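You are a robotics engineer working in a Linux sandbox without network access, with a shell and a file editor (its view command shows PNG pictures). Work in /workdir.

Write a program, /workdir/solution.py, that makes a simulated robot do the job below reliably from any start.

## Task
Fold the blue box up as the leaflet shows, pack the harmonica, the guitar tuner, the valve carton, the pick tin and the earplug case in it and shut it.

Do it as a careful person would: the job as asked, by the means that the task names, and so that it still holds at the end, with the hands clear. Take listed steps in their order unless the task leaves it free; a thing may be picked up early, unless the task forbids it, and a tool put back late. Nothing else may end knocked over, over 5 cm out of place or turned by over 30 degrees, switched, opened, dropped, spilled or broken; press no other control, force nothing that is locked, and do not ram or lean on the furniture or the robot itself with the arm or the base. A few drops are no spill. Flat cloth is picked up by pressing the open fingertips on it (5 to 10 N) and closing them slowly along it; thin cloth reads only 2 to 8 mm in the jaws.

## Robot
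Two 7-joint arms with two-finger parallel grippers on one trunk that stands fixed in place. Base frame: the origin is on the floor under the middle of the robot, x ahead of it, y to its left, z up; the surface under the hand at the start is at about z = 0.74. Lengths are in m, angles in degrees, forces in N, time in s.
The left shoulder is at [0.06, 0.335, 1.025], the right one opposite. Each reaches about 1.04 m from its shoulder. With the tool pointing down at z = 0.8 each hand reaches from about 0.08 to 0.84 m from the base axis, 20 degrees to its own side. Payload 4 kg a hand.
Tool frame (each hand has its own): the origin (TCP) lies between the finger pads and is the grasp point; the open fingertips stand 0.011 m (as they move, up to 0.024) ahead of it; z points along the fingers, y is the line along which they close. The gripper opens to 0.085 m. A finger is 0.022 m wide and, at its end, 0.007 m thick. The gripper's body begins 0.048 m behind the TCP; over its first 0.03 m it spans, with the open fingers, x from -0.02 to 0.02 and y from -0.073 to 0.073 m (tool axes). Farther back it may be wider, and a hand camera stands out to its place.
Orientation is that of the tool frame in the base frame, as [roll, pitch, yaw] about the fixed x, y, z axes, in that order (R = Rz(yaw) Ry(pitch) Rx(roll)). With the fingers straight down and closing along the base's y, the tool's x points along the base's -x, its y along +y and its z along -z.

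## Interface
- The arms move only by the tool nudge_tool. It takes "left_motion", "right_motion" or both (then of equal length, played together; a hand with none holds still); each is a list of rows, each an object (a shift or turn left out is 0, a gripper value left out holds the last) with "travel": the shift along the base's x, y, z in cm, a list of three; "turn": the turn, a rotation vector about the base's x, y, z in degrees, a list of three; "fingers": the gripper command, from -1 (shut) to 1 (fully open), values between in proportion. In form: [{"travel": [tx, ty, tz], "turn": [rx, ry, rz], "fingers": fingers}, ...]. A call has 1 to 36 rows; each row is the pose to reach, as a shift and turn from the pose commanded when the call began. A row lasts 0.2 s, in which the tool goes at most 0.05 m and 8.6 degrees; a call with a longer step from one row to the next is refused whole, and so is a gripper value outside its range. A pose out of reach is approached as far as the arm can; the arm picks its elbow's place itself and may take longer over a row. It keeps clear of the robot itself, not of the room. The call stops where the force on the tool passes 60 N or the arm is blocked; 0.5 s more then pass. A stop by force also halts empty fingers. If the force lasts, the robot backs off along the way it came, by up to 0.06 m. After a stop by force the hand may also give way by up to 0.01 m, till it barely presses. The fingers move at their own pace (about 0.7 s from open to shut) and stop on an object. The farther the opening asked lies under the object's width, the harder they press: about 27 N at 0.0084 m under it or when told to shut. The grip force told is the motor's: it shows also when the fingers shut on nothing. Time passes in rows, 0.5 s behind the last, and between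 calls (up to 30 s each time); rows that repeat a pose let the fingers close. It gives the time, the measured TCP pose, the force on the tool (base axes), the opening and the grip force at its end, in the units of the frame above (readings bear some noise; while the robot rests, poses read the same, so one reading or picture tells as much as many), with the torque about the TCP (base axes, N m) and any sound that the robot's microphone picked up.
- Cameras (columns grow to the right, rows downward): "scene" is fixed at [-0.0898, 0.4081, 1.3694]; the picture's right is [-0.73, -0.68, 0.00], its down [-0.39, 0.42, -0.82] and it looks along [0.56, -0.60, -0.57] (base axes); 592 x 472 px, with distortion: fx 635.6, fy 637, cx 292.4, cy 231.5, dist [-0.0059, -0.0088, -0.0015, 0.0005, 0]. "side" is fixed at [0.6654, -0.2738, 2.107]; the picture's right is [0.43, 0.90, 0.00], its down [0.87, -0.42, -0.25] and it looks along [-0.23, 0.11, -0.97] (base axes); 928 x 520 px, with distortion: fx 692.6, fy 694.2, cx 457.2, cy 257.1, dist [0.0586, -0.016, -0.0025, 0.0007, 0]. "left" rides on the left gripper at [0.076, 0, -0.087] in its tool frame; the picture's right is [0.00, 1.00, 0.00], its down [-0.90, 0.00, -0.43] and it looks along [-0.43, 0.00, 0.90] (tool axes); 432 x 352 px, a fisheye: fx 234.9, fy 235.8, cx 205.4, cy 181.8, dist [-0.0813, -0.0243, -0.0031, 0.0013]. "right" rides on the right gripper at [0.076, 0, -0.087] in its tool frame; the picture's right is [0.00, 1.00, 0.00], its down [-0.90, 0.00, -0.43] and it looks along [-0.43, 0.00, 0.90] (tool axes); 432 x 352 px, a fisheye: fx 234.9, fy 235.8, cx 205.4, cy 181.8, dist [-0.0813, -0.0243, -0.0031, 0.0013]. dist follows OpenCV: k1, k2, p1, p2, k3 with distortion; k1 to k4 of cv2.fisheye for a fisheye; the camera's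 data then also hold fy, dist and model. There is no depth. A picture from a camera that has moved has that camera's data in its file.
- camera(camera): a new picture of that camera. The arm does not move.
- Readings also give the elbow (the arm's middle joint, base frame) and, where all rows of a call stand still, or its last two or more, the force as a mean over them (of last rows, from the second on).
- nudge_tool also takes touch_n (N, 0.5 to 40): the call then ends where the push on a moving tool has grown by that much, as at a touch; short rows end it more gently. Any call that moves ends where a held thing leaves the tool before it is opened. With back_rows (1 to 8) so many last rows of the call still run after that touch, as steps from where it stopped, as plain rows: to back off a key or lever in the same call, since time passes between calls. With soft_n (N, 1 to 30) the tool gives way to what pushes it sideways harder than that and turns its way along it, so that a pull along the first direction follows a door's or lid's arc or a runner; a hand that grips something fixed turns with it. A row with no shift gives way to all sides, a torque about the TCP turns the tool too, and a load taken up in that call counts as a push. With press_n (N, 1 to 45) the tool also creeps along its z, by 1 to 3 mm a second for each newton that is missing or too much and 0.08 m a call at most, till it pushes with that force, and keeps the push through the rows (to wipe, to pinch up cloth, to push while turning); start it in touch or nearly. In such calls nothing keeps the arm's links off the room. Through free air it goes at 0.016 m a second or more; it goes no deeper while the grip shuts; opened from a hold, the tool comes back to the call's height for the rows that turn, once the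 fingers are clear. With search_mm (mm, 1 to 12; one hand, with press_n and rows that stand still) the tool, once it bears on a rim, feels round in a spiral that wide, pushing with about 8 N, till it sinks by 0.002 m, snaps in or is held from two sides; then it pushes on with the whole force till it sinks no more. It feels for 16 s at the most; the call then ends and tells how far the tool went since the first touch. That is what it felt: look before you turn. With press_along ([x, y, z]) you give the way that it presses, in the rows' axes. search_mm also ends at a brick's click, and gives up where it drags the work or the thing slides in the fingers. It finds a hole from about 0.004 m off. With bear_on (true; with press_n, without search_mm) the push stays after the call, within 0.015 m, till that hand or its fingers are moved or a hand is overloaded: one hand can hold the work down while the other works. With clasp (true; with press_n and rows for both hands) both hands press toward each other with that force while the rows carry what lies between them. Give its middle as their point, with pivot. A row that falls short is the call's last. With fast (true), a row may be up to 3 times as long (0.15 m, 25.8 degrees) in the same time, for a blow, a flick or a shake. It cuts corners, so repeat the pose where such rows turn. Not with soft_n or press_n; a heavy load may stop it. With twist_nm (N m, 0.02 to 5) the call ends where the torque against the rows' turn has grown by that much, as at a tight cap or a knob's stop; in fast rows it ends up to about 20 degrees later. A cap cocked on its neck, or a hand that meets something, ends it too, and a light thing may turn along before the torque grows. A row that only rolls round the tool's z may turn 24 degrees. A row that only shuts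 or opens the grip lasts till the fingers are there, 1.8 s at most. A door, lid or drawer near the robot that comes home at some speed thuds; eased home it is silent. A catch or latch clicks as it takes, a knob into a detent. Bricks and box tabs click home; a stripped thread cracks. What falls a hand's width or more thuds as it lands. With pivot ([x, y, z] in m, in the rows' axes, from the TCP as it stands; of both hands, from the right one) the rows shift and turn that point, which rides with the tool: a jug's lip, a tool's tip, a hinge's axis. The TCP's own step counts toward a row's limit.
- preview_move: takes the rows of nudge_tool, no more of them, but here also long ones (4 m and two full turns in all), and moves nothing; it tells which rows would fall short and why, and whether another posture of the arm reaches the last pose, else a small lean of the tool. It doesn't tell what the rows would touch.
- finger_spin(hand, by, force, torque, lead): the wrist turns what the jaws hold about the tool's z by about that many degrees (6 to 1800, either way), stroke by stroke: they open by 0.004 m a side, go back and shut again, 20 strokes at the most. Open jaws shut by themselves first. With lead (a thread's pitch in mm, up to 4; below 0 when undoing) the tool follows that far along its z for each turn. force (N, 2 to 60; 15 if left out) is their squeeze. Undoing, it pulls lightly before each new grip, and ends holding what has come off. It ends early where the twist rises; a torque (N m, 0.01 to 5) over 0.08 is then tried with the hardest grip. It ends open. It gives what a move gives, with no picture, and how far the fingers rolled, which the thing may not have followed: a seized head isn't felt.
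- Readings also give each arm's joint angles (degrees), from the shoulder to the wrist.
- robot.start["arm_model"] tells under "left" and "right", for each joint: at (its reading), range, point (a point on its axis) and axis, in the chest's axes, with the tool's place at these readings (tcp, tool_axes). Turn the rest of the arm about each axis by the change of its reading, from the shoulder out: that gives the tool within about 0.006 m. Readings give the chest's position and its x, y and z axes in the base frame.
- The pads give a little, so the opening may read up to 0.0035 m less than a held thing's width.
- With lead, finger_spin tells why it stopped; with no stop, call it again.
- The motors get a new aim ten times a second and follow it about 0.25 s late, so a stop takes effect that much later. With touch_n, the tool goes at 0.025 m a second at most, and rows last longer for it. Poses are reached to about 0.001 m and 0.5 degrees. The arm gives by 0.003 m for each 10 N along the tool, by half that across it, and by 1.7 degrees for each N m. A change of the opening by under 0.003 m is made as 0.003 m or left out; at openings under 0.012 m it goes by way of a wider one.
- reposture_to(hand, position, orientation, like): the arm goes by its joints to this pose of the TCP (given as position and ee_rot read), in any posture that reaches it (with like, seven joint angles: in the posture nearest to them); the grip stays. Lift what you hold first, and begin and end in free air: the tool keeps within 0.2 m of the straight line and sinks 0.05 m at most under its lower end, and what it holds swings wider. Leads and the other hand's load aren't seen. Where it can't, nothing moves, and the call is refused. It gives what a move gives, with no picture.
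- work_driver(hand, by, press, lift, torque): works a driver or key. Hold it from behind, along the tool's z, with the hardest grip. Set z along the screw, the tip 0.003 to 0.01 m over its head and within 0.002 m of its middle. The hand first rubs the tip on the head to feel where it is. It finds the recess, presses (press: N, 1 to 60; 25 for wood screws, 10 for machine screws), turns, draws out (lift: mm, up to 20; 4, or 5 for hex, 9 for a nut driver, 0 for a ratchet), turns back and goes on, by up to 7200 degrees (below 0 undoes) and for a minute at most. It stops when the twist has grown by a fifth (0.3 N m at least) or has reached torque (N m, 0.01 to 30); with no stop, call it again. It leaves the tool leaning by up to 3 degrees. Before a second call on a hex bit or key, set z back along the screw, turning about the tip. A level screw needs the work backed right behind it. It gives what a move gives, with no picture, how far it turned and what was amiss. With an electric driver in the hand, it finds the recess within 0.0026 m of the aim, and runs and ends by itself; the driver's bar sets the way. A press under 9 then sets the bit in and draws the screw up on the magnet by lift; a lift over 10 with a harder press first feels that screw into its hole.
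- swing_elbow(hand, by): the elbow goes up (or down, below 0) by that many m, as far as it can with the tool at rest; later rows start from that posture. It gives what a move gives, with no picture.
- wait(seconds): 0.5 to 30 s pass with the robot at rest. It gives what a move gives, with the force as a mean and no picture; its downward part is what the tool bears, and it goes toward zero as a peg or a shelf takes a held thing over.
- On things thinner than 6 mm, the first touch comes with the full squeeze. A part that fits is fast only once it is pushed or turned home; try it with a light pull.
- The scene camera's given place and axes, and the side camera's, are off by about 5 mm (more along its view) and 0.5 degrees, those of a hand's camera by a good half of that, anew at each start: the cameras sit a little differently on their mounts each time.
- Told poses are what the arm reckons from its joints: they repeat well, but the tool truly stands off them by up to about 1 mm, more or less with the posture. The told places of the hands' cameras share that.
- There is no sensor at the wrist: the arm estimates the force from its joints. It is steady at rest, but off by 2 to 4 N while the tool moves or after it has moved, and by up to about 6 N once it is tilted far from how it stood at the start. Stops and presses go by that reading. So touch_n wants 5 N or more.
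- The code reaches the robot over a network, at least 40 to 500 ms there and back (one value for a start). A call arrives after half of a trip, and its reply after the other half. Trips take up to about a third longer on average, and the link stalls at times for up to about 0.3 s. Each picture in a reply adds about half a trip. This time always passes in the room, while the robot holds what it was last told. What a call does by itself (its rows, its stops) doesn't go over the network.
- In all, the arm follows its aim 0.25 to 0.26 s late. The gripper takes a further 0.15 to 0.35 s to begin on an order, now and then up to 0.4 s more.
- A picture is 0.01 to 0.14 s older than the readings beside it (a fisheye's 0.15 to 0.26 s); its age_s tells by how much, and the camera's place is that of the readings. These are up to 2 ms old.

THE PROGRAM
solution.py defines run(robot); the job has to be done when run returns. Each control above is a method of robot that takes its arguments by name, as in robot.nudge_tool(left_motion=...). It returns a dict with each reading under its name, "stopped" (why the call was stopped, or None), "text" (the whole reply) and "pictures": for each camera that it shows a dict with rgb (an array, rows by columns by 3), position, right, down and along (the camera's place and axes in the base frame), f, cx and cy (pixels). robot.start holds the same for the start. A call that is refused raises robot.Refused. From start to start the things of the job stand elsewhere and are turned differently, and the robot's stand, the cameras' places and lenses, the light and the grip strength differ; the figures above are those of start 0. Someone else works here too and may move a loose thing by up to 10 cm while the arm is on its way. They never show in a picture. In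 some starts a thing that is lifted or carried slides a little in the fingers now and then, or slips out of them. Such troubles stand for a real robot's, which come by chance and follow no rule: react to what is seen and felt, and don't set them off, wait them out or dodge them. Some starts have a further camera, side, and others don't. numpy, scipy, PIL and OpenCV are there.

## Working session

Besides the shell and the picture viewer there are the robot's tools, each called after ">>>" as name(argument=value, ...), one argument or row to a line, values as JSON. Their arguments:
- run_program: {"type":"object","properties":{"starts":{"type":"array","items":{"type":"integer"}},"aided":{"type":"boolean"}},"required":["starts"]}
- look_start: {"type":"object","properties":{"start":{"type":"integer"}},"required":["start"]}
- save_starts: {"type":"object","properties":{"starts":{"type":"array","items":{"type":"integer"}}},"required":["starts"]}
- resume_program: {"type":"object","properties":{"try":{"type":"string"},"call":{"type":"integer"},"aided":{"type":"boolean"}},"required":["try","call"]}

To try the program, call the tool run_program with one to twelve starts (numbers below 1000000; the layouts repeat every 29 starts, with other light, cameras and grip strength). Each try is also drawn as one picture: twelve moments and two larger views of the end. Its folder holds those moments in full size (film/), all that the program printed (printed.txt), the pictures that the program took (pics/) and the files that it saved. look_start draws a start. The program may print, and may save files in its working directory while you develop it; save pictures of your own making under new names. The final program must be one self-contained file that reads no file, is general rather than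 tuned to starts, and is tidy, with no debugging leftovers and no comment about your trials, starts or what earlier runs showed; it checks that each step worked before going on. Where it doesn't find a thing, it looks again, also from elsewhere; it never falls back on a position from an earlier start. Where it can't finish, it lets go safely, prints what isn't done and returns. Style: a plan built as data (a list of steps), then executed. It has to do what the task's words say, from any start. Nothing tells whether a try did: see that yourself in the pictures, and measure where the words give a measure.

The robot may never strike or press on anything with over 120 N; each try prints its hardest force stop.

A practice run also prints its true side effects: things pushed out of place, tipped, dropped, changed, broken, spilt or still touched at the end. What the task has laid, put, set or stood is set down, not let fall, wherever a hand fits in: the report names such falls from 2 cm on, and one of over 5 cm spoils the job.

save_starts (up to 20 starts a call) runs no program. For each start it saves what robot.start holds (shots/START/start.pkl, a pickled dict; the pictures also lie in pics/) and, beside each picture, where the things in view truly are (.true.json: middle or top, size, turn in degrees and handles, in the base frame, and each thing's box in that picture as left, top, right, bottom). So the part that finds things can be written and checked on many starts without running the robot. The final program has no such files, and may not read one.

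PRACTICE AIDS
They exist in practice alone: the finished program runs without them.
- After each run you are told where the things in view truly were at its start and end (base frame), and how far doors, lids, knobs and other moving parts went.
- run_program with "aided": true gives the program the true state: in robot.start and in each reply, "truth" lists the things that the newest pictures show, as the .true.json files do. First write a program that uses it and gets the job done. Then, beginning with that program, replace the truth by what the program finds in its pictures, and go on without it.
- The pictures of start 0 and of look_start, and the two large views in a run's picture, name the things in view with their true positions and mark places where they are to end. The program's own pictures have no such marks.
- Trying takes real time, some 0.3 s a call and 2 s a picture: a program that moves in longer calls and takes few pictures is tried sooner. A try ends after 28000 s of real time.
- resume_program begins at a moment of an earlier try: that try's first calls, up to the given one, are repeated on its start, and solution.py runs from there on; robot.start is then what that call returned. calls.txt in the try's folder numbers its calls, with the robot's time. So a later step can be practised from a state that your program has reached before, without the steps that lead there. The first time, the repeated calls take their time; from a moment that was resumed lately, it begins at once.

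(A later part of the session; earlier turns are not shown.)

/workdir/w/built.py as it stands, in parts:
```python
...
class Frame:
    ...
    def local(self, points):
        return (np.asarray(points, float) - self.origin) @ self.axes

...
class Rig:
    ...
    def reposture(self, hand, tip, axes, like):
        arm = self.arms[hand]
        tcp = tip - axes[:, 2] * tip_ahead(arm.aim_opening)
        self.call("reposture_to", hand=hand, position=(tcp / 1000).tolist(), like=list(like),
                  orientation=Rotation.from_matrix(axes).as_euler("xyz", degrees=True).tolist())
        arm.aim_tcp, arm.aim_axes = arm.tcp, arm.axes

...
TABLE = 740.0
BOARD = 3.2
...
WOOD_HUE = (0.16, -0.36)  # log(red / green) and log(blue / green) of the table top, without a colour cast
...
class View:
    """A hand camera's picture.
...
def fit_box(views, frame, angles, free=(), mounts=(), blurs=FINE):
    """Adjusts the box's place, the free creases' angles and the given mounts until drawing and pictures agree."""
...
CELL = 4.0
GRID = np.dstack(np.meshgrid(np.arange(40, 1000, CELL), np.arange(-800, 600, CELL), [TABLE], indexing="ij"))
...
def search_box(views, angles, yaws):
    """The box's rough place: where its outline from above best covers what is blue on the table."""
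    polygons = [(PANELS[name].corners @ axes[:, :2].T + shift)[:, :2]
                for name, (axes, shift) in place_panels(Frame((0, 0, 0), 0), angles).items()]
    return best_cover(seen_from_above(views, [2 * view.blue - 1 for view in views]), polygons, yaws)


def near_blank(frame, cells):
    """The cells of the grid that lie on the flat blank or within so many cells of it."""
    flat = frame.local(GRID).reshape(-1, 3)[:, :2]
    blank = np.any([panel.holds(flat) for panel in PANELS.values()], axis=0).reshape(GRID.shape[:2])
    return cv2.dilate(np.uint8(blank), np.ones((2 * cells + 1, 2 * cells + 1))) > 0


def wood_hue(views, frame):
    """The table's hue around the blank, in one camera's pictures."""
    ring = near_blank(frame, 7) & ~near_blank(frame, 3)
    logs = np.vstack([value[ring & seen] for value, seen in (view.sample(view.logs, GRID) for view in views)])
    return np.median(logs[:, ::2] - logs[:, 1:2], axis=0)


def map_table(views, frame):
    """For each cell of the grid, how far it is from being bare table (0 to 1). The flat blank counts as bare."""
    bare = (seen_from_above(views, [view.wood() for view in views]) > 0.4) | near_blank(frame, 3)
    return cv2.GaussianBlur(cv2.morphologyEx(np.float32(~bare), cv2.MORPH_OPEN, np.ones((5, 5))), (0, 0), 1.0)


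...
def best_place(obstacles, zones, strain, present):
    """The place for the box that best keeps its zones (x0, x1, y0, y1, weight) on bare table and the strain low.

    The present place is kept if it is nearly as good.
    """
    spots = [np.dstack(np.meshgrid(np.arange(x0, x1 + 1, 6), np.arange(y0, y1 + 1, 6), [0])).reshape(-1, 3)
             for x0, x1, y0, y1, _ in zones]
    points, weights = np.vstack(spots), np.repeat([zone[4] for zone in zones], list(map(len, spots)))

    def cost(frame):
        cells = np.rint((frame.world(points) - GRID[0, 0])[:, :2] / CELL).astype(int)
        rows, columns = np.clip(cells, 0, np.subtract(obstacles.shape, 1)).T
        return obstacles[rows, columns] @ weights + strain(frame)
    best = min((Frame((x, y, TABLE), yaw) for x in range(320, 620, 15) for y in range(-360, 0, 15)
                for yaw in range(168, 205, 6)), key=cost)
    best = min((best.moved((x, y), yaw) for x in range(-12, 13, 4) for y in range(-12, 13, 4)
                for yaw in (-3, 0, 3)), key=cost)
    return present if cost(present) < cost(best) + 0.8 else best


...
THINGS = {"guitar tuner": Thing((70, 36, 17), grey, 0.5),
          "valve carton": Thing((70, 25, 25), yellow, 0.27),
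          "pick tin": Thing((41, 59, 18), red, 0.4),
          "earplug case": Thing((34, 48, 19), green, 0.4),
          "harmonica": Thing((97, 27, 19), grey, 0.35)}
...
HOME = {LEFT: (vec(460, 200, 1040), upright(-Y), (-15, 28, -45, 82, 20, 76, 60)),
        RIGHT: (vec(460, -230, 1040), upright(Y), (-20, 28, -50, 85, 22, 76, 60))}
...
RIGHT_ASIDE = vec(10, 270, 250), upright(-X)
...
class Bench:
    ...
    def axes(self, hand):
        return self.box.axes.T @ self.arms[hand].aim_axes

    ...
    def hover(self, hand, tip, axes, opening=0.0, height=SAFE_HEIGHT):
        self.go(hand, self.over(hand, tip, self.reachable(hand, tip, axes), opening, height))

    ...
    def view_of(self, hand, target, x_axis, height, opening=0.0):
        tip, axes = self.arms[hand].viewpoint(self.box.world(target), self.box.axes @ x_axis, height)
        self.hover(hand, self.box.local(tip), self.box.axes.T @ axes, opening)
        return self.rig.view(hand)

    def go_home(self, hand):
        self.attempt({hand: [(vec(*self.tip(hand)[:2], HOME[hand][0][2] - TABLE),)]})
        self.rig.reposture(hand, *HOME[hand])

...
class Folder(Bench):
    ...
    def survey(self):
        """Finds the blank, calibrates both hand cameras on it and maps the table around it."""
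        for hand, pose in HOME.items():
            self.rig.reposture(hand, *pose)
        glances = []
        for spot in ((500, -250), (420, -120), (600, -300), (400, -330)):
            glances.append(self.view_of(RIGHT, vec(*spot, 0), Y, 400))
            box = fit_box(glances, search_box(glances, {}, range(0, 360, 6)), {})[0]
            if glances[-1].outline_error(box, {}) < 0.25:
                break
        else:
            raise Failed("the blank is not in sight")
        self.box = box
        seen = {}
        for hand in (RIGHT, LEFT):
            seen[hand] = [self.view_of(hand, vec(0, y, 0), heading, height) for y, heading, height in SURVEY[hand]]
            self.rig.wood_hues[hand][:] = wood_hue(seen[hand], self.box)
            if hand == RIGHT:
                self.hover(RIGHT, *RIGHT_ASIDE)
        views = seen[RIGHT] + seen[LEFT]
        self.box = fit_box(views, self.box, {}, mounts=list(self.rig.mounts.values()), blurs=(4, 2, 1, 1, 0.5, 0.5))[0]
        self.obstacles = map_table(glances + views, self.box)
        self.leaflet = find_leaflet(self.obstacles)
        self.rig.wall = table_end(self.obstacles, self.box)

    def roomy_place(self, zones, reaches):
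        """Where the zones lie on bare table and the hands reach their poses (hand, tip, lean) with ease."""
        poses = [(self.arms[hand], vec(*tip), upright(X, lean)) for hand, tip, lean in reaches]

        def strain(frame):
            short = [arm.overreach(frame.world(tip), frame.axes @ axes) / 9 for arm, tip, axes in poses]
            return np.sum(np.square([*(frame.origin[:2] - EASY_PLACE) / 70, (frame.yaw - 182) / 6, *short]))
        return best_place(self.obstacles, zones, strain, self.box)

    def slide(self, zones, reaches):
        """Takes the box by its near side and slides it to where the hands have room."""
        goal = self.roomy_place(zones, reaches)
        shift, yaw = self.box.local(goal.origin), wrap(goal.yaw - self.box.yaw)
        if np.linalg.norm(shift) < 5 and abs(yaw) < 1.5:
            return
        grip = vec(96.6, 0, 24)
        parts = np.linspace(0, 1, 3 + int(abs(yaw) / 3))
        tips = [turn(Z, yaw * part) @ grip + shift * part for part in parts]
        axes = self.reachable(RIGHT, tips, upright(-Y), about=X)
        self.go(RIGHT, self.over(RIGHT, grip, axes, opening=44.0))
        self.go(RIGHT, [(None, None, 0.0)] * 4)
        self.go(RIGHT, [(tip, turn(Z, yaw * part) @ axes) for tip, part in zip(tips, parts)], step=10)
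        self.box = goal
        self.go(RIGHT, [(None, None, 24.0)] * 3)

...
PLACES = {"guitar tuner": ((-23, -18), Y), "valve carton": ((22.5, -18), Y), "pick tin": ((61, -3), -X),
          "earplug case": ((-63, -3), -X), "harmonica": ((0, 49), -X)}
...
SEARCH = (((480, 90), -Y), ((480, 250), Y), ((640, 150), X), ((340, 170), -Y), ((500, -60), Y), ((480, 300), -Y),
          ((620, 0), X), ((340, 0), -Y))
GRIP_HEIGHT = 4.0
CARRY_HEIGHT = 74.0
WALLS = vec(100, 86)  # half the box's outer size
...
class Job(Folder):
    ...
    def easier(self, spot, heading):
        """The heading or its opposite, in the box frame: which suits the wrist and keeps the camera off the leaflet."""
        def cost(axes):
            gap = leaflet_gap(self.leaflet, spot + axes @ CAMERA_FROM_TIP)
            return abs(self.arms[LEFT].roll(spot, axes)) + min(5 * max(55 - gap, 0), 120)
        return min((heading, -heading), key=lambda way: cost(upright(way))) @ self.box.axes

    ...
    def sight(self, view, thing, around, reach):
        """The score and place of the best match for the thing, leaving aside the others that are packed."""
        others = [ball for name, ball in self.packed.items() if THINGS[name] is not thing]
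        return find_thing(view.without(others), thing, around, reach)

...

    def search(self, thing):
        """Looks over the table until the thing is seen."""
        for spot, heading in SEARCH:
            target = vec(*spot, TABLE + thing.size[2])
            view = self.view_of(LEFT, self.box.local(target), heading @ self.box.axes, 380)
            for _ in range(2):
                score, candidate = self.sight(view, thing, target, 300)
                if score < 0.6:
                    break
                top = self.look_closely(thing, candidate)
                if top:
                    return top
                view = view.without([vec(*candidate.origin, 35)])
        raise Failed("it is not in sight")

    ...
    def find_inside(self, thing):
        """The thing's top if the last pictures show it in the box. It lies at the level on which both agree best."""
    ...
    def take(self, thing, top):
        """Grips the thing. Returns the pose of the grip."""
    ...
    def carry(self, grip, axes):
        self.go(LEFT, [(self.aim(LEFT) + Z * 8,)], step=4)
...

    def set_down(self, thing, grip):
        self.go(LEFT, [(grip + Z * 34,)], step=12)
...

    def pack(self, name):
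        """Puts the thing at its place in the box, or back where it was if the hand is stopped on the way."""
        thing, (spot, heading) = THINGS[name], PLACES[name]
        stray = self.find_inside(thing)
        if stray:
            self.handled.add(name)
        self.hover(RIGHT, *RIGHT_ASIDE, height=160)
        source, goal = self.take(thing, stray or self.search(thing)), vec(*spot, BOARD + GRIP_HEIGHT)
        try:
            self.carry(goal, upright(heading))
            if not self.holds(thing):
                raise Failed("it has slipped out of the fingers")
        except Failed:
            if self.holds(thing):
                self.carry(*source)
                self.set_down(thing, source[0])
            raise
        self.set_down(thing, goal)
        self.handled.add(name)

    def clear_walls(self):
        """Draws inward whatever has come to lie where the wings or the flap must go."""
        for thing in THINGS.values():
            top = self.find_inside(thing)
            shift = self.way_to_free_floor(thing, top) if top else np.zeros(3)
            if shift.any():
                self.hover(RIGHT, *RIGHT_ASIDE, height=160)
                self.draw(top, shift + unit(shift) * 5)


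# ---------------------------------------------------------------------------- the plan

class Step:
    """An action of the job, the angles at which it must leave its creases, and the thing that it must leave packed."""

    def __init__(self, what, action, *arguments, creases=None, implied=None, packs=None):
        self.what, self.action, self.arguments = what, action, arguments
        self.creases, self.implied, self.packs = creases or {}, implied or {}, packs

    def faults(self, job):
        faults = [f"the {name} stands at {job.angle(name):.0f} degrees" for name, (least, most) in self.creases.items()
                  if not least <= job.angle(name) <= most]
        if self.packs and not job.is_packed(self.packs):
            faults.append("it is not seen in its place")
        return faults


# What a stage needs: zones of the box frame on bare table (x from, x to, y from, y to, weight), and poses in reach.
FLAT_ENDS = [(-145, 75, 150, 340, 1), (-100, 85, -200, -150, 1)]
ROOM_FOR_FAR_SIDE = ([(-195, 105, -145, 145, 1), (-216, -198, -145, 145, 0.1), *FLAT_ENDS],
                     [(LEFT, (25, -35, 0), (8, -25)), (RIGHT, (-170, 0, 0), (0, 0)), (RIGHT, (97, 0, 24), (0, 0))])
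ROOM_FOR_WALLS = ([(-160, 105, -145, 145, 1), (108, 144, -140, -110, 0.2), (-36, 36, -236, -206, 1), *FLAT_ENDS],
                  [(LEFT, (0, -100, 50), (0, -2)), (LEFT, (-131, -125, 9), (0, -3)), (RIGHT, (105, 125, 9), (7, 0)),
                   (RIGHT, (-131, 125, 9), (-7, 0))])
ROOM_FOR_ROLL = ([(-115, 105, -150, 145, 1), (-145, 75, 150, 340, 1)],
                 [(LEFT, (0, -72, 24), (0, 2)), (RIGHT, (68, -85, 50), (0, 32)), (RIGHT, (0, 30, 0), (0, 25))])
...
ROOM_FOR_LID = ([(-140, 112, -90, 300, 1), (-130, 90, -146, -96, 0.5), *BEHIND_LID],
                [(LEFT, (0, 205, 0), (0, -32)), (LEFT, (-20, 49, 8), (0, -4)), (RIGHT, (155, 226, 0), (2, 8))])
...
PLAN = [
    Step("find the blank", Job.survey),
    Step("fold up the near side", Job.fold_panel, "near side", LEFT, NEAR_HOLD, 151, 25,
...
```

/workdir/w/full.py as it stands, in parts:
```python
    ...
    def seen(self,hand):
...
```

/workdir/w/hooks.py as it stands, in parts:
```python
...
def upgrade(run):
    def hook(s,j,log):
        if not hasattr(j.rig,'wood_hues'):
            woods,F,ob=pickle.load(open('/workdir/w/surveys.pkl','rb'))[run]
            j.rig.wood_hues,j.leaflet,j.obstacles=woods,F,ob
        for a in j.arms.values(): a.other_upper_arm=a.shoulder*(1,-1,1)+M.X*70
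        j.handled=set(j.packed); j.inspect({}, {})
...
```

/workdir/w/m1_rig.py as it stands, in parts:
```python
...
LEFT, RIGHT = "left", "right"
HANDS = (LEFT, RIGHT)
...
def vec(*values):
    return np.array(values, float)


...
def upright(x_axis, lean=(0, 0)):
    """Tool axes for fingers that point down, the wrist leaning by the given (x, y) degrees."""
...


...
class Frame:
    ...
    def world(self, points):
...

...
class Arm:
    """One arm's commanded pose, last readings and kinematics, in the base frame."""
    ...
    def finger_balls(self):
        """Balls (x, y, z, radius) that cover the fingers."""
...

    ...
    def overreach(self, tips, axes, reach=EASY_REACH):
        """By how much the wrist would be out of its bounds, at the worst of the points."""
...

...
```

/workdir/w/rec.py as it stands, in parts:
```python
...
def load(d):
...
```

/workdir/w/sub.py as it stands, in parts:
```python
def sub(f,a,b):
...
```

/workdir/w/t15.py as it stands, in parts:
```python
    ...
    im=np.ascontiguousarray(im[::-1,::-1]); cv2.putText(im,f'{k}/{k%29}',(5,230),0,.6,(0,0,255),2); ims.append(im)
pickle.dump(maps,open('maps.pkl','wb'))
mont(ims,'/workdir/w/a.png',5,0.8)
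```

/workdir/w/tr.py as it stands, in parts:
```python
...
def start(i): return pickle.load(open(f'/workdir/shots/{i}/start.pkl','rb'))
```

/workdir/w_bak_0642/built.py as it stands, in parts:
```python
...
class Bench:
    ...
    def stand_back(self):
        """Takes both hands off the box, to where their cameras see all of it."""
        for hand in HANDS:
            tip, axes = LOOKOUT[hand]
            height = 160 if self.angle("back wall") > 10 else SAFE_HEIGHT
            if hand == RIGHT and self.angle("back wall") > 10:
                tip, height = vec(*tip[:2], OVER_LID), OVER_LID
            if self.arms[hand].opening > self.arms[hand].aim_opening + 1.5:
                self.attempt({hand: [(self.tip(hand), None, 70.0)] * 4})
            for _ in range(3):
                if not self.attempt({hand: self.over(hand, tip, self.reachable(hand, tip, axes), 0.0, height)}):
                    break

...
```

```bash
cd /workdir/w; cat rp.py | head -60; python - <<'E'
import pickle
from dev import *
for f in ('maps.pkl','surveys.pkl'):
    try:
        d=pickle.load(open(f,'rb')); print(f,type(d),len(d)); k=list(d)[0]; print(list(d)[:60]); v=d[k]; print(type(v), [type(x) for x in v] if isinstance(v,(list,tuple)) else v)
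    except Exception as e: print(f,repr(e))
E
sed -n '/^class View/,/^def /p' m2_vision.py | head -120
```

```text
"""replays the pictures of a fresh run as Views"""
from rec import *
from PIL import Image
import re,os
ST=pickle.load(open('/workdir/shots/1/start.pkl','rb'))
def entries(r):
    L=pickle.load(open(f'/workdir/runs/{r}/log.pkl','rb')); ns=[]; k=0
    for l in open(f'/workdir/runs/{r}/log.txt'):
        if l.startswith('-- '): k=int(l.split()[1])
        elif re.match(r'\d+ ',l): ns.append((int(l.split()[0]),k))
    return {n:(k,e) for (n,k),e in zip(ns,L)}
def pictures(r,steps=None,hand=None):
    E=entries(r); arms={h:Arm(h,ST) for h in HANDS}; T={}
    fs={int(os.path.basename(f).split('_')[0]):f for f in glob.glob(f'/workdir/runs/{r}/pics/*_left.png')+glob.glob(f'/workdir/runs/{r}/pics/*_right.png')}
    cams=[int(l.split()[0]) for l in open(f'/workdir/runs/{r}/calls.txt') if l.split()[3]=='camera']
    fs=dict(zip(cams,[fs[n] for n in sorted(fs) if n]))
    for n in sorted(fs):
        if n-1 not in E: continue
        k,e=E[n-1]; h=fs[n].split('_')[-1][:-4]
        for m in (n-1,n+1):
            if m in E:
                for x in E[m][1][2].get('truth',[]):
                    if m<n or x['name'] not in T: T[x['name']]=x
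        if steps is not None and k not in steps or hand and h!=hand: continue
        for a in arms.values(): a.read(e[2])
        c=json.load(open(fs[n][:-4]+'.json')); c['rgb']=np.array(Image.open(fs[n]).convert('RGB'))
        yield n,k,h,c,arms[h].finger_balls()+arms[OTHER[h]].balls(),dict(T),arms[h].opening
def final_truth(r):
    T={}
    for n,(k,e) in sorted(entries(r).items()):
        for x in e[2].get('truth',[]): T.setdefault(x['name'],x)
    return T
RUNS=[os.path.basename(r) for r in sorted(glob.glob('/workdir/runs/05[68]_*'))]
if __name__=='__main__':
    for r in RUNS:
        T=final_truth(r); l=T['box leaflet']; F=Frame(np.array(l['centre'])*1000,l['yaw']+90); F=F.moved((-96.5,0))
        print(r,F.origin[:2],F.yaw,[(n[:3],*F.local(np.array(T[n]['centre'])*1000)[:2].round().astype(int).tolist()) for n in THINGS if n in T and F.local(np.array(T[n]['centre'])*1000)[0]>-130],len(list(pictures(r,[0]))))
maps.pkl <class 'dict'> 20
[10, 14, 20, 23, 24, 26, 27, 6, 101, 113, 87, 89, 90, 91, 92, 94, 95, 96, 98, 99]
<class 'tuple'> [<class 'numpy.ndarray'>, <class 'M.Frame'>]
surveys.pkl <class 'dict'> 20
['056_start10', '056_start14', '056_start20', '056_start23', '056_start24', '056_start26', '056_start27', '056_start6', '058_start101', '058_start113', '058_start87', '058_start89', '058_start90', '058_start91', '058_start92', '058_start94', '058_start95', '058_start96', '058_start98', '058_start99']
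<class 'tuple'> [<class 'dict'>, <class 'M.Frame'>, <class 'numpy.ndarray'>]
class View:
    """A hand camera's picture.

    The mount holds what the camera's told place is off by (shift, turn), and how far blur moves edges.
    It and the table's hue are shared by all pictures of one camera.
    The blockers are balls (x, y, z, radius) that cover the robot's own arms.
    """

    def __init__(self, picture, mount, wood_hue, blockers):
        self.rgb = np.asarray(picture["rgb"], np.float32)
        self.lens = {key: picture[key] for key in ("f", "fy", "cx", "cy", "dist")}
        self.told = vec(*picture["position"]) * 1000, np.column_stack([picture[k] for k in ("right", "down", "along")])
        self.mount, self.wood_hue = mount, wood_hue
        reds, blues = self.rgb[..., 0], self.rgb[..., 2]
        self.blue = np.clip(((blues - reds) / (blues + reds + 12) - 0.03) / 0.36 + 0.5, 0, 1)
        self.clear = self.unblocked(blockers)
        self.logs = np.log(self.rgb + 8)

    def hue(self):
        """How much redder and how much bluer each pixel is than the table."""
        return [np.float32(self.logs[..., k] - self.logs[..., 1] - wood) for k, wood in zip((0, 2), self.wood_hue)]

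    def near_hue(self, redness, blueness, spread):
        hue = self.hue()
        return ramp(np.hypot(hue[0] - redness, hue[1] - blueness), 1.3 * spread, 0.7 * spread)

    def wood(self):
        return self.near_hue(0, 0, 0.15) * ramp(self.rgb[..., 0], 85, 115)

    def ground(self):
        """Where the picture shows table or card, in shade and glare too."""
        reds = self.rgb[..., 0]
        return np.max([self.near_hue(0, 0, 0.17) * ramp(reds, 25, 45), ramp(reds, 215, 240), self.blue], axis=0)

    def glare(self):
        white = cv2.morphologyEx(np.float32(self.rgb.min(axis=2) > 210), cv2.MORPH_OPEN, np.ones((7, 7)))
        return cv2.dilate(white, np.ones((9, 9)))

    def place(self):
        position, axes = self.told
        return position + axes @ self.mount[:3], axes @ from_rotvec(self.mount[3:6])

    def spread(self, angle):
        return angle * np.polyval(list(self.lens["dist"])[::-1] + [1.0], angle ** 2)

    def project(self, points):
        position, axes = self.place()
        local = (points - position) @ axes
        off = np.maximum(np.hypot(local[..., 0], local[..., 1]), 1e-9)
        scale = self.spread(np.minimum(np.arctan2(off, local[..., 2]), 1.3)) / off
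        lens = self.lens
        return local[..., :2] * scale[..., None] * (lens["f"], lens["fy"]) + (lens["cx"], lens["cy"])

    def unblocked(self, blockers):
        lens, (position, axes) = self.lens, self.place()
        rows, columns = np.indices(self.blue.shape)
        flat = np.dstack([(columns - lens["cx"]) / lens["f"], (rows - lens["cy"]) / lens["fy"]])
        off = np.maximum(np.linalg.norm(flat, axis=2), 1e-9)
        angle = np.interp(off, self.spread(np.linspace(0, 1.3, 99)), np.linspace(0, 1.3, 99))
        rays = np.dstack([flat * (np.sin(angle) / off)[..., None], np.cos(angle)]) @ axes.T
        clear = (angle < 1.08) & (rows > 1) & (columns > 1) & (rows < rows.max() - 1) & (columns < columns.max() - 1)
        for ball in blockers:
            toward_ball = ball[:3] - position
            clear &= rays @ toward_ball < np.sqrt(max(toward_ball @ toward_ball - ball[3] ** 2, 1.0))
        return clear

    def without(self, balls):
        """The same picture, with what lies in these balls out of sight."""
        view = copy.copy(self)
        view.clear = self.clear & self.unblocked(balls)
        return view

    def sample(self, image, points):
        """The image's values at points of the room, and whether each point is in sight."""
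        pixels = self.project(points).astype(np.float32)
        return (cv2.remap(image, pixels, None, cv2.INTER_LINEAR),
                cv2.remap(self.clear.astype(np.uint8), pixels, None, cv2.INTER_NEAREST) > 0)

    def rims(self, frame, angles):
        """The stretches of each panel's cut edges that this camera sees."""
        eye, places, seen = self.place()[0], place_panels(frame, angles), {}
        for name, (axes, shift) in places.items():
            starts = PANELS[name].outline
            ends = np.roll(starts, -1, axis=0)
            middles, outward = (starts + ends) / 2, (ends - starts) @ [[0, -1], [1, 0]]
            outward *= np.sign(np.sum(outward * (middles - starts.mean(axis=0)), axis=1))[:, None]
            facing = np.sum(outward * (((eye - shift) @ axes)[:2] - middles), axis=1) > 0
            rolled_in = name.endswith("front ear") and angles.get("wall top", 0) > 60
            index = np.flatnonzero(CUT[name] & facing & (not rolled_in))
            points = np.column_stack([middles[index], np.full(len(index), BOARD / 2)]) @ axes.T + shift
            for other, (other_axes, other_shift) in places.items():
                if other != name and len(index):
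                    near, far = (eye - other_shift) @ other_axes, (points - other_shift) @ other_axes
                    face = BOARD if near[2] > BOARD / 2 else 0.0
                    with np.errstate(all="ignore"):
                        part = (face - near[2]) / (far[:, 2] - near[2])
                        crossings = (near + part[:, None] * (far - near))[:, :2]
                        hidden = (part > 0) & (part < 1) & PANELS[other].holds(crossings)
                    index, points = index[~hidden], points[~hidden]
            seen[name] = index
        return seen

    def drawn(self, frame, angles, rims=None, fine=3):
        """How blue each pixel would be if the box stood so."""
        rims = self.rims(frame, angles) if rims is None else rims
        canvas, eye, brown = np.zeros(np.multiply(self.blue.shape, fine), np.uint8), self.place()[0], []

        def pixels(points):
            return np.rint(((self.project(points) + 0.5) * fine - 0.5) * 16).astype(np.int32)
        for name, (axes, shift) in place_panels(frame, angles).items():
            flat = PANELS[name].outline @ axes[:, :2].T + shift
            faces = pixels(np.stack([flat, flat + axes[:, 2] * BOARD]))
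            ends = np.roll(faces, -1, axis=1)
            edges = np.stack([faces[0], ends[0], ends[1], faces[1]], axis=1)
            for polygon in [faces[int((eye - shift) @ axes[:, 2] > BOARD / 2)], *edges[~CUT[name]]]:
                cv2.fillPoly(canvas, [polygon], 255, shift=4)
            brown += list(edges[rims[name]])
        if angles.get("front wall", 0) < 20:
            brown += list(pixels(frame.world(SLOTS)))
        for polygon in brown:
```

```bash
cd /workdir/w; cat > t50.py <<'E'
"""rebuilds the survey maps of unaided runs"""
from dev import *
from M import *
import json
from PIL import Image
from multiprocessing import Pool
ST=pickle.load(open('/workdir/shots/1/start.pkl','rb'))
def survey(r):
    fs=sorted(f for f in glob.glob(f'/workdir/runs/{r}/pics/*_left.png')+glob.glob(f'/workdir/runs/{r}/pics/*_right.png') if not os.path.basename(f).startswith('000'))
    hs=[f.split('_')[-1][:-4] for f in fs]; k=hs.index('left'); fs,hs=fs[:k+4],hs[:k+4]
    mounts={h:np.zeros(7) for h in HANDS}; hues={h:vec(*WOOD_HUE) for h in HANDS}; views=[]
    for f,h in zip(fs,hs):
        c=json.load(open(f[:-4]+'.json')); c['rgb']=np.array(Image.open(f).convert('RGB'))
        cam=np.column_stack([c[k] for k in('right','down','along')]); tool=np.array([[0,1,0],[-.9,0,-.43],[-.43,0,.9]]).T
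        a=Arm(h,ST); a.axes=cam@np.linalg.inv(tool); a.tcp=vec(*c['position'])*1000-a.axes@(76,0,-87); a.opening=0.
        views.append(View(c,mounts[h],hues[h],a.finger_balls()))
    g=views[:k-4]; box=fit_box(g,search_box(g,{},range(0,360,6)),{})[0]
    hues[RIGHT][:]=wood_hue(views[k-4:k],box); hues[LEFT][:]=wood_hue(views[k:],box)
    box=fit_box(views[k-4:],box,{},mounts=list(mounts.values()),blurs=(4,2,1,1))[0]
    return r,(map_table(views,box),box)
if __name__=='__main__':
    rs=[os.path.basename(r) for r in sorted(glob.glob('/workdir/runs/08[347]_*'))]
    with Pool(2) as p: d=dict(p.map(survey,rs))
    pickle.dump(d,open('maps2.pkl','wb'))
E
time python t50.py
cat > t51.py <<'E'
from dev import *
from M import *
ST=pickle.load(open('/workdir/shots/1/start.pkl','rb'))
class R: start=ST
d=pickle.load(open('maps2.pkl','rb'))
def parts(j,zones,reaches,f):
    spots=[np.dstack(np.meshgrid(np.arange(x0,x1+1,6),np.arange(y0,y1+1,6),[0])).reshape(-1,3) for x0,x1,y0,y1,_ in zones]
    p,w=np.vstack(spots),np.repeat([z[4] for z in zones],list(map(len,spots)))
    c=np.rint((f.world(p)-GRID[0,0])[:,:2]/CELL).astype(int); r,cc=np.clip(c,0,np.subtract(j.obstacles.shape,1)).T
    return j.obstacles[r,cc]@w, sum((j.arms[h].overreach(f.world(vec(*t)),f.axes@upright(X,l))/9)**2 for h,t,l in reaches)
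for r in sorted(d,key=lambda r:int(r[9:])%29):
    j=Job(R); j.obstacles,j.box=d[r]; s=f"{int(r[9:])%29:2d} {r[9:]} "
    for room in (ROOM_FOR_FAR_SIDE,ROOM_FOR_WALLS,ROOM_FOR_ROLL,ROOM_FOR_LID):
        j.box=f=j.roomy_place(*room); o,q=parts(j,*room,f)
        s+=f" ({f.origin[0]:.0f},{f.origin[1]:.0f},{f.yaw%360:.0f}) o{o:.0f} r{q:.0f}"
    print(s,flush=True)
E
time python t51.py
```

```text
 0 232  (429,-172,180) o0 r0 (474,-187,180) o0 r0 (474,-187,180) o0 r0 (474,-187,180) o0 r0
 1 233  (418,-138,180) o0 r0 (455,-150,183) o0 r0 (455,-150,183) o0 r0 (455,-150,183) o0 r0
 2 234  (459,-217,183) o0 r0 (482,-217,183) o0 r0 (470,-168,183) o0 r0 (470,-168,183) o0 r0
 3 235  (470,-176,183) o0 r0 (504,-191,180) o0 r0 (504,-191,180) o0 r0 (470,-150,183) o0 r0
 4 236  (452,-154,183) o0 r0 (452,-154,183) o0 r0 (452,-154,183) o0 r0 (473,-124,183) o0 r0
 5 237  (440,-153,183) o0 r0 (440,-153,183) o0 r0 (440,-153,183) o0 r0 (440,-153,183) o0 r0
 6 238  (440,-150,183) o0 r0 (440,-150,183) o0 r0 (440,-150,183) o0 r0 (473,-75,183) o0 r0
 7 239  (470,-150,183) o0 r0 (470,-150,183) o0 r0 (470,-150,183) o0 r0 (473,-124,183) o0 r0
 8 240  (410,-150,180) o0 r0 (455,-150,183) o0 r0 (455,-150,183) o0 r0 (473,-124,183) o0 r0
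 9 241  (455,-153,183) o0 r0 (470,-176,183) o0 r0 (470,-176,183) o0 r0 (470,-176,183) o0 r0
10 242  (511,-150,183) o0 r0 (541,-150,180) o0 r0 (541,-150,180) o0 r0 (515,-75,183) o0 r0
11 243  (470,-161,183) o0 r0 (496,-195,183) o0 r0 (496,-195,183) o0 r0 (470,-150,183) o0 r0
12 215  (462,-150,183) o0 r0 (462,-150,183) o0 r0 (462,-150,183) o0 r0 (473,-109,183) o0 r0
12 244  (462,-150,183) o0 r0 (462,-150,183) o0 r0 (462,-150,183) o0 r0 (473,-98,183) o0 r0
13 216  (463,-154,183) o0 r0 (463,-154,183) o0 r0 (463,-154,183) o0 r0 (473,-124,183) o0 r0
13 245  (463,-154,183) o0 r0 (463,-154,183) o0 r0 (463,-154,183) o0 r0 (473,-124,183) o0 r0
14 217  (354,-184,183) o0 r0 (423,-249,189) o0 r0 (448,-165,183) o0 r0 (425,-165,186) o0 r0
14 246  (354,-184,183) o0 r0 (424,-273,189) o0 r0 (448,-161,183) o0 r0 (425,-161,186) o0 r0
15 218  (470,-161,183) o0 r0 (458,-183,183) o0 r0 (458,-183,183) o0 r0 (473,-120,183) o0 r0
15 247  (470,-161,183) o0 r0 (458,-183,183) o0 r0 (458,-183,183) o0 r0 (473,-124,183) o0 r0
16 219  (399,-150,180) o0 r0 (447,-162,183) o0 r0 (447,-162,183) o0 r0 (447,-162,183) o0 r0
16 248  (399,-150,180) o0 r0 (447,-162,183) o0 r0 (447,-162,183) o0 r0 (447,-162,183) o0 r0
17 220  (470,-150,183) o0 r0 (496,-150,183) o0 r0 (496,-150,183) o0 r0 (473,-120,183) o0 r0
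18 221  (500,-161,180) o0 r0 (500,-176,183) o0 r0 (500,-176,183) o0 r0 (500,-176,183) o0 r0
19 222  (511,-199,183) o0 r0 (536,-199,183) o2 r0 (504,-154,180) o0 r0 (515,-154,183) o0 r0
20 223  (365,-116,180) o0 r0 (420,-113,177) o1 r4 (403,-150,180) o0 r0 (356,-144,195) o2 r3
21 224  (436,-199,183) o0 r0 (478,-191,183) o0 r0 (478,-191,183) o0 r0 (478,-191,183) o0 r0
22 225  (470,-172,183) o0 r0 (500,-168,180) o0 r0 (500,-168,180) o0 r0 (500,-168,180) o0 r0
23 226  (470,-150,183) o0 r0 (470,-150,183) o0 r0 (470,-150,183) o0 r0 (474,-71,183) o0 r0
24 227  (545,-285,180) o1 r0 (574,-251,192) o7 r16 (477,-290,183) o0 r0 (458,-230,183) o25 r5
24 256  (545,-289,180) o1 r0 (576,-259,195) o10 r13 (477,-290,183) o0 r0 (459,-234,183) o25 r7
24 285  (537,-289,177) o0 r0 (574,-251,192) o8 r16 (477,-290,183) o0 r0 (458,-230,183) o27 r5
25 228  (470,-221,183) o0 r0 (496,-251,183) o0 r0 (470,-172,183) o0 r0 (470,-172,183) o0 r0
26 229  (391,-240,180) o0 r0 (448,-258,180) o1 r0 (448,-191,180) o0 r0 (448,-191,180) o0 r0
27 230  (399,-146,180) o0 r0 (444,-132,183) o0 r0 (444,-132,183) o0 r0 (458,-75,183) o1 r0
28 231  (470,-150,183) o0 r0 (470,-150,183) o0 r0 (470,-150,183) o0 r0 (470,-150,183) o0 r0
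real	2m26.501s
user	4m23.263s
sys	0m3.116s

real	2m15.089s
user	2m10.660s
sys	0m0.118s
```

```bash
cd /workdir/w; cat > t52.py <<'E'
from dev import *
from M import *
d=pickle.load(open('maps2.pkl','rb'))
ims=[]
for r in ('087_start256','083_start223','087_start246','084_start229'):
    o,b=d[r]; im=np.dstack([255-o*255]*3).astype(np.uint8); im[near_blank(b,0)]=(200,120,40)
    for y in range(-800,600,100): im[::3,int((y+800)/4)]=(0,0,255)
    for x in range(100,1000,100): im[int((x-40)/4),::3]=(0,0,255)
    ims.append(cv2.resize(im[::-1,::-1],None,fx=1.6,fy=1.6))
cv2.imwrite('a.png',np.vstack([np.hstack(ims[:2]),np.hstack(ims[2:])]))
E
python t52.py
```

```text
(no output)
```

View /workdir/w/a.png

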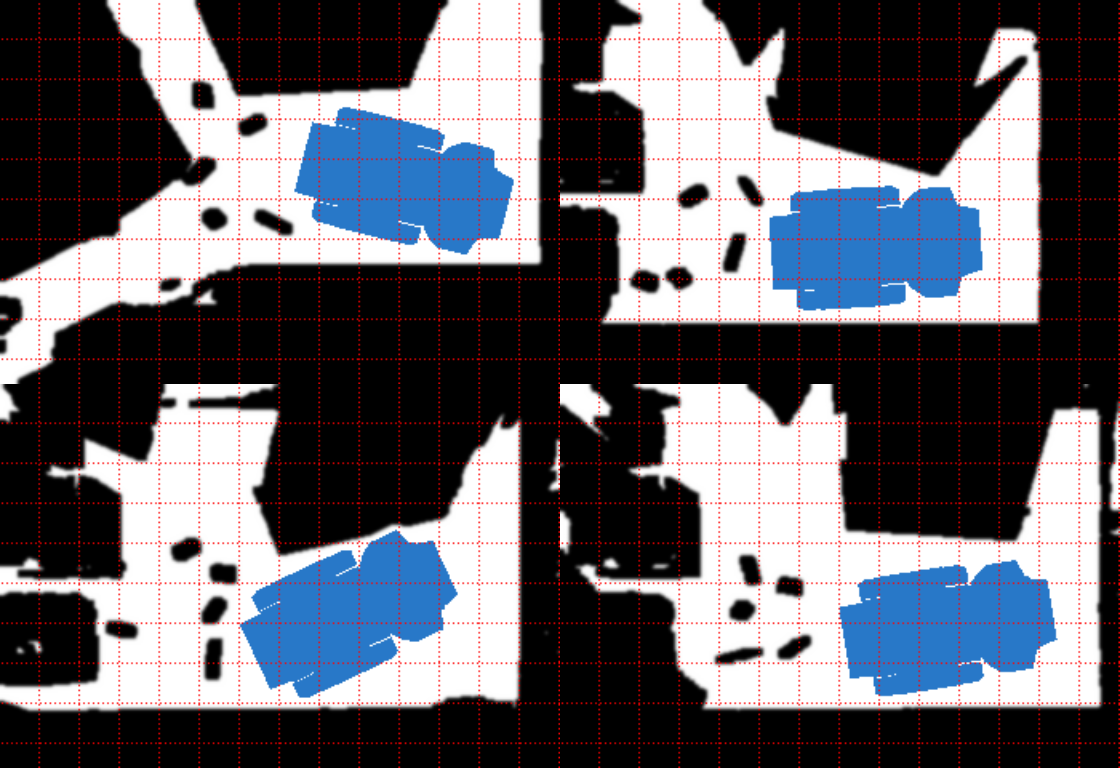

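```bash
cd /workdir; rm -rf w_bak_1600; mkdir w_bak_1600; cp w/m?_*.py w_bak_1600/; cd w; cat sub.py; python - <<'E'
from sub import sub
sub('m2_vision.py','''    The present place is kept if it is nearly as good.
    """''','''    The present place is kept if it is nearly as good. Returns (cost, place).
    """''')
sub('m2_vision.py','''    return present if cost(present) < cost(best) + 0.8 else best
''','''    return cost(best), present if cost(present) < cost(best) + 0.8 else best


def barest_spot(obstacles, middle, halves):
    """The point of that part of the table which lies farthest from any obstacle. Returns (how far, point)."""
    room = cv2.distanceTransform(np.uint8(obstacles < 0.5), cv2.DIST_L2, 5) * CELL
    room *= (abs(GRID[..., :2] - middle) <= halves).all(axis=2)
    return room.max(), GRID[np.unravel_index(np.argmax(room), room.shape)]
''')
sub('m5_fold.py','''        for hand, pose in HOME.items():
            self.rig.reposture(hand, *pose)
        glances''','''        for hand in HANDS:
            self.go_home(hand)
        glances''')
sub('m5_fold.py','''    def roomy_place(self, zones, reaches):
        """Where the zones lie on bare table and the hands reach their poses (hand, tip, lean) with ease."""''','''    def roomy_place(self, obstacles, zones, reaches):
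        """The cost and place at which the zones lie on bare table and the hands reach their poses (hand, tip, lean)."""''')
sub('m5_fold.py','best_place(self.obstacles, zones, strain, self.box)','best_place(obstacles, zones, strain, self.box)')
sub('m5_fold.py','goal = self.roomy_place(zones, reaches)','goal = self.roomy_place(self.obstacles, zones, reaches)[1]')
sub('m6_pack.py','''    def pack(self, name):
        """Puts the thing at its place in the box, or back where it was if the hand is stopped on the way."""
        thing, (spot, heading) = THINGS[name], PLACES[name]
        stray = self.find_inside(thing)
        if stray:
            self.handled.add(name)
        self.hover(RIGHT, *RIGHT_ASIDE, height=160)
        source, goal = self.take(thing, stray or self.search(thing)), vec(*spot, BOARD + GRIP_HEIGHT)
        try:
            self.carry(goal, upright(heading))
''','''    def transfer(self, thing, top, goal, heading):
        """Takes the thing to the goal, or back to where it was if the hand is stopped on the way."""
        source = self.take(thing, top)
        try:
            self.carry(goal, upright(heading))
''')
sub('m6_pack.py','''        self.set_down(thing, goal)
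        self.handled.add(name)
''','''        self.set_down(thing, goal)

    def clear_table(self, *rooms):
        """Surveys the table, and sets aside any of the things that leaves the box too little room for these stages."""
        def cramp(obstacles):
            return sum(self.roomy_place(obstacles, *room)[0] for room in rooms)

        def relief(thing):
            elsewhere = (abs(tops[thing].local(GRID)[..., :2]) > thing.size[:2] / 2 + 22).any(axis=2)
            return present - cramp(self.obstacles * elsewhere)
        self.survey()
        for _ in THINGS:
            present = cramp(self.obstacles)
            if present < CRAMPED:
                return
            tops = {thing: self.search(thing) for thing in THINGS.values()}
            thing = max(tops, key=relief)
            views = [self.look_at_table(*where) for where in SEARCH[:2]]
            room, spot = barest_spot(map_table(views, self.box), *SPARE_TABLE)
            if relief(thing) < CRAMPED / 2 or room < 65:
                return
            self.transfer(thing, tops[thing], self.box.local(spot) + Z * GRIP_HEIGHT, self.easier(spot, X))
            self.survey()

    def pack(self, name):
        thing, (spot, heading) = THINGS[name], PLACES[name]
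        stray = self.find_inside(thing)
        if stray:
            self.handled.add(name)
        self.hover(RIGHT, *RIGHT_ASIDE, height=160)
        self.transfer(thing, stray or self.search(thing), vec(*spot, BOARD + GRIP_HEIGHT), heading)
        self.handled.add(name)
''')
sub('m6_pack.py','''    def search(self, thing):
        """Looks over the table until the thing is seen."""
        for spot, heading in SEARCH:
            target = vec(*spot, TABLE + thing.size[2])
            view = self.view_of(LEFT, self.box.local(target), heading @ self.box.axes, 380)
            for _ in range(2):
                score, candidate = self.sight(view, thing, target, 300)
''','''    def look_at_table(self, spot, heading):
        return self.view_of(LEFT, self.box.local(vec(*spot, TABLE)), heading @ self.box.axes, 400)

    def search(self, thing):
        """Looks over the table until the thing is seen."""
        for spot, heading in SEARCH:
            view = self.look_at_table(spot, heading)
            for _ in range(2):
                score, candidate = self.sight(view, thing, vec(*spot, TABLE + thing.size[2]), 300)
''')
sub('m6_pack.py','''GRIP_HEIGHT = 4.0
''','''SPARE_TABLE = (490, 200), (150, 100)  # the middle and half size of the part where a thing may be set aside
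CRAMPED = 16.0  # a cost of the box's places
GRIP_HEIGHT = 4.0
''')
sub('m7_plan.py','Step("find the blank", Job.survey),','Step("find the blank and clear a space for it", Job.clear_table, ROOM_FOR_WALLS, ROOM_FOR_LID),')
E
python -c "import dev"; awk 'length>120' built.py
cat > t53.py <<'E'
from dev import *
from M import *
ST=pickle.load(open('/workdir/shots/1/start.pkl','rb'))
class R: start=ST
d=pickle.load(open('maps2.pkl','rb'))
for r in ('087_start256','083_start223','087_start246','084_start229','083_start222'):
    j=Job(R); j.obstacles,j.box=d[r]
    def show(o):
        p=[j.roomy_place(o,*room) for room in (ROOM_FOR_WALLS,ROOM_FOR_LID)]
        return ' '.join(f"({f.origin[0]:.0f},{f.origin[1]:.0f},{f.yaw%360:.0f}) {c:.1f}" for c,f in p)
    print(r,show(j.obstacles))
    n,lab,st,cen=cv2.connectedComponentsWithStats(np.uint8(j.obstacles>0.05))
    for k in range(1,n):
        p=GRID[int(cen[k][1]),int(cen[k][0])]
        if st[k,4]<700 and p[1]<130 and 300<p[0]<720 and p[1]>-200: print('   without',p[:2],show(j.obstacles*(lab!=k)))
E
python t53.py
```

```text
def sub(f,a,b):
    s=open('/workdir/w/'+f).read(); assert s.count(a)==1,(f,a,s.count(a)); open('/workdir/w/'+f,'w').write(s.replace(a,b))
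def between(f,a,b,new):
    s=open('/workdir/w/'+f).read(); i=s.index(a); j=s.index(b,i) if b else len(s); open('/workdir/w/'+f,'w').write(s[:i]+new+s[j:])
087_start256 (576,-259,195) 32.0 (459,-234,183) 33.8
   without [440. -88.] (508,-210,183) 1.5 (474,-146,183) 0.4
   without [448.  60.] (576,-259,195) 32.0 (459,-234,183) 33.8
   without [684. -36.] (583,-189,189) 28.0 (590,-94,180) 5.2
083_start223 (420,-113,177) 5.8 (356,-144,195) 12.7
   without [520. 120.] (430,-97,174) 3.5 (356,-144,195) 12.7
087_start246 (424,-273,189) 4.9 (425,-161,186) 0.9
   without [308.  64.] (424,-273,189) 4.9 (425,-161,186) 0.9
   without [428.  60.] (424,-273,189) 4.9 (425,-161,186) 0.9
   without [520.  36.] (424,-273,189) 4.9 (425,-161,186) 0.9
   without [584. 128.] (424,-273,189) 4.9 (425,-161,186) 0.9
084_start229 (448,-258,180) 3.3 (459,-176,180) 0.3
   without [336.   8.] (448,-258,180) 3.3 (459,-169,180) 0.3
   without [488.  20.] (455,-188,177) 1.8 (459,-176,180) 0.3
   without [532. 120.] (448,-258,180) 3.3 (459,-176,180) 0.3
083_start222 (536,-199,183) 3.7 (515,-154,183) 0.5
   without [596.  40.] (545,-154,183) 1.6 (515,-154,183) 0.5
```

```bash
cd /workdir/w; python - <<'E'
from sub import sub
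sub('m6_pack.py','CRAMPED = 16.0  # a cost of the box\'s places','CRAMPED = 20.0  # the cost of the box\'s places from which things are set aside')
sub('m6_pack.py','''            views = [self.look_at_table(*where) for where in SEARCH[:2]]
            room, spot = barest_spot(map_table(views, self.box), *SPARE_TABLE)
            if relief(thing) < CRAMPED / 2 or room < 65:
                return
            self.transfer(thing, tops[thing], self.box.local(spot) + Z * GRIP_HEIGHT, self.easier(spot, X))
            self.survey()
''','''            if relief(thing) < CRAMPED / 3 or not self.set_aside(thing, tops[thing]):
                return
            self.survey()
''')
sub('m6_pack.py','''    def clear_table(self, *rooms):''','''    def set_aside(self, thing, top):
        """Moves the thing to a bare spot on the left. Returns whether there was one."""
        views = [self.look_at_table(*where) for where in SEARCH[:2]]
        room, spot = barest_spot(map_table(views, self.box), *SPARE_TABLE)
        if room > 65:
            self.transfer(thing, top, self.box.local(spot) + Z * GRIP_HEIGHT, self.easier(spot, X))
        return room > 65

    def clear_table(self, *rooms):''')
E
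python -c "import dev"; awk 'length>120' built.py; cp built.py ../solution.py; cp built.py sol_088.py
```

```text
(no output)
```

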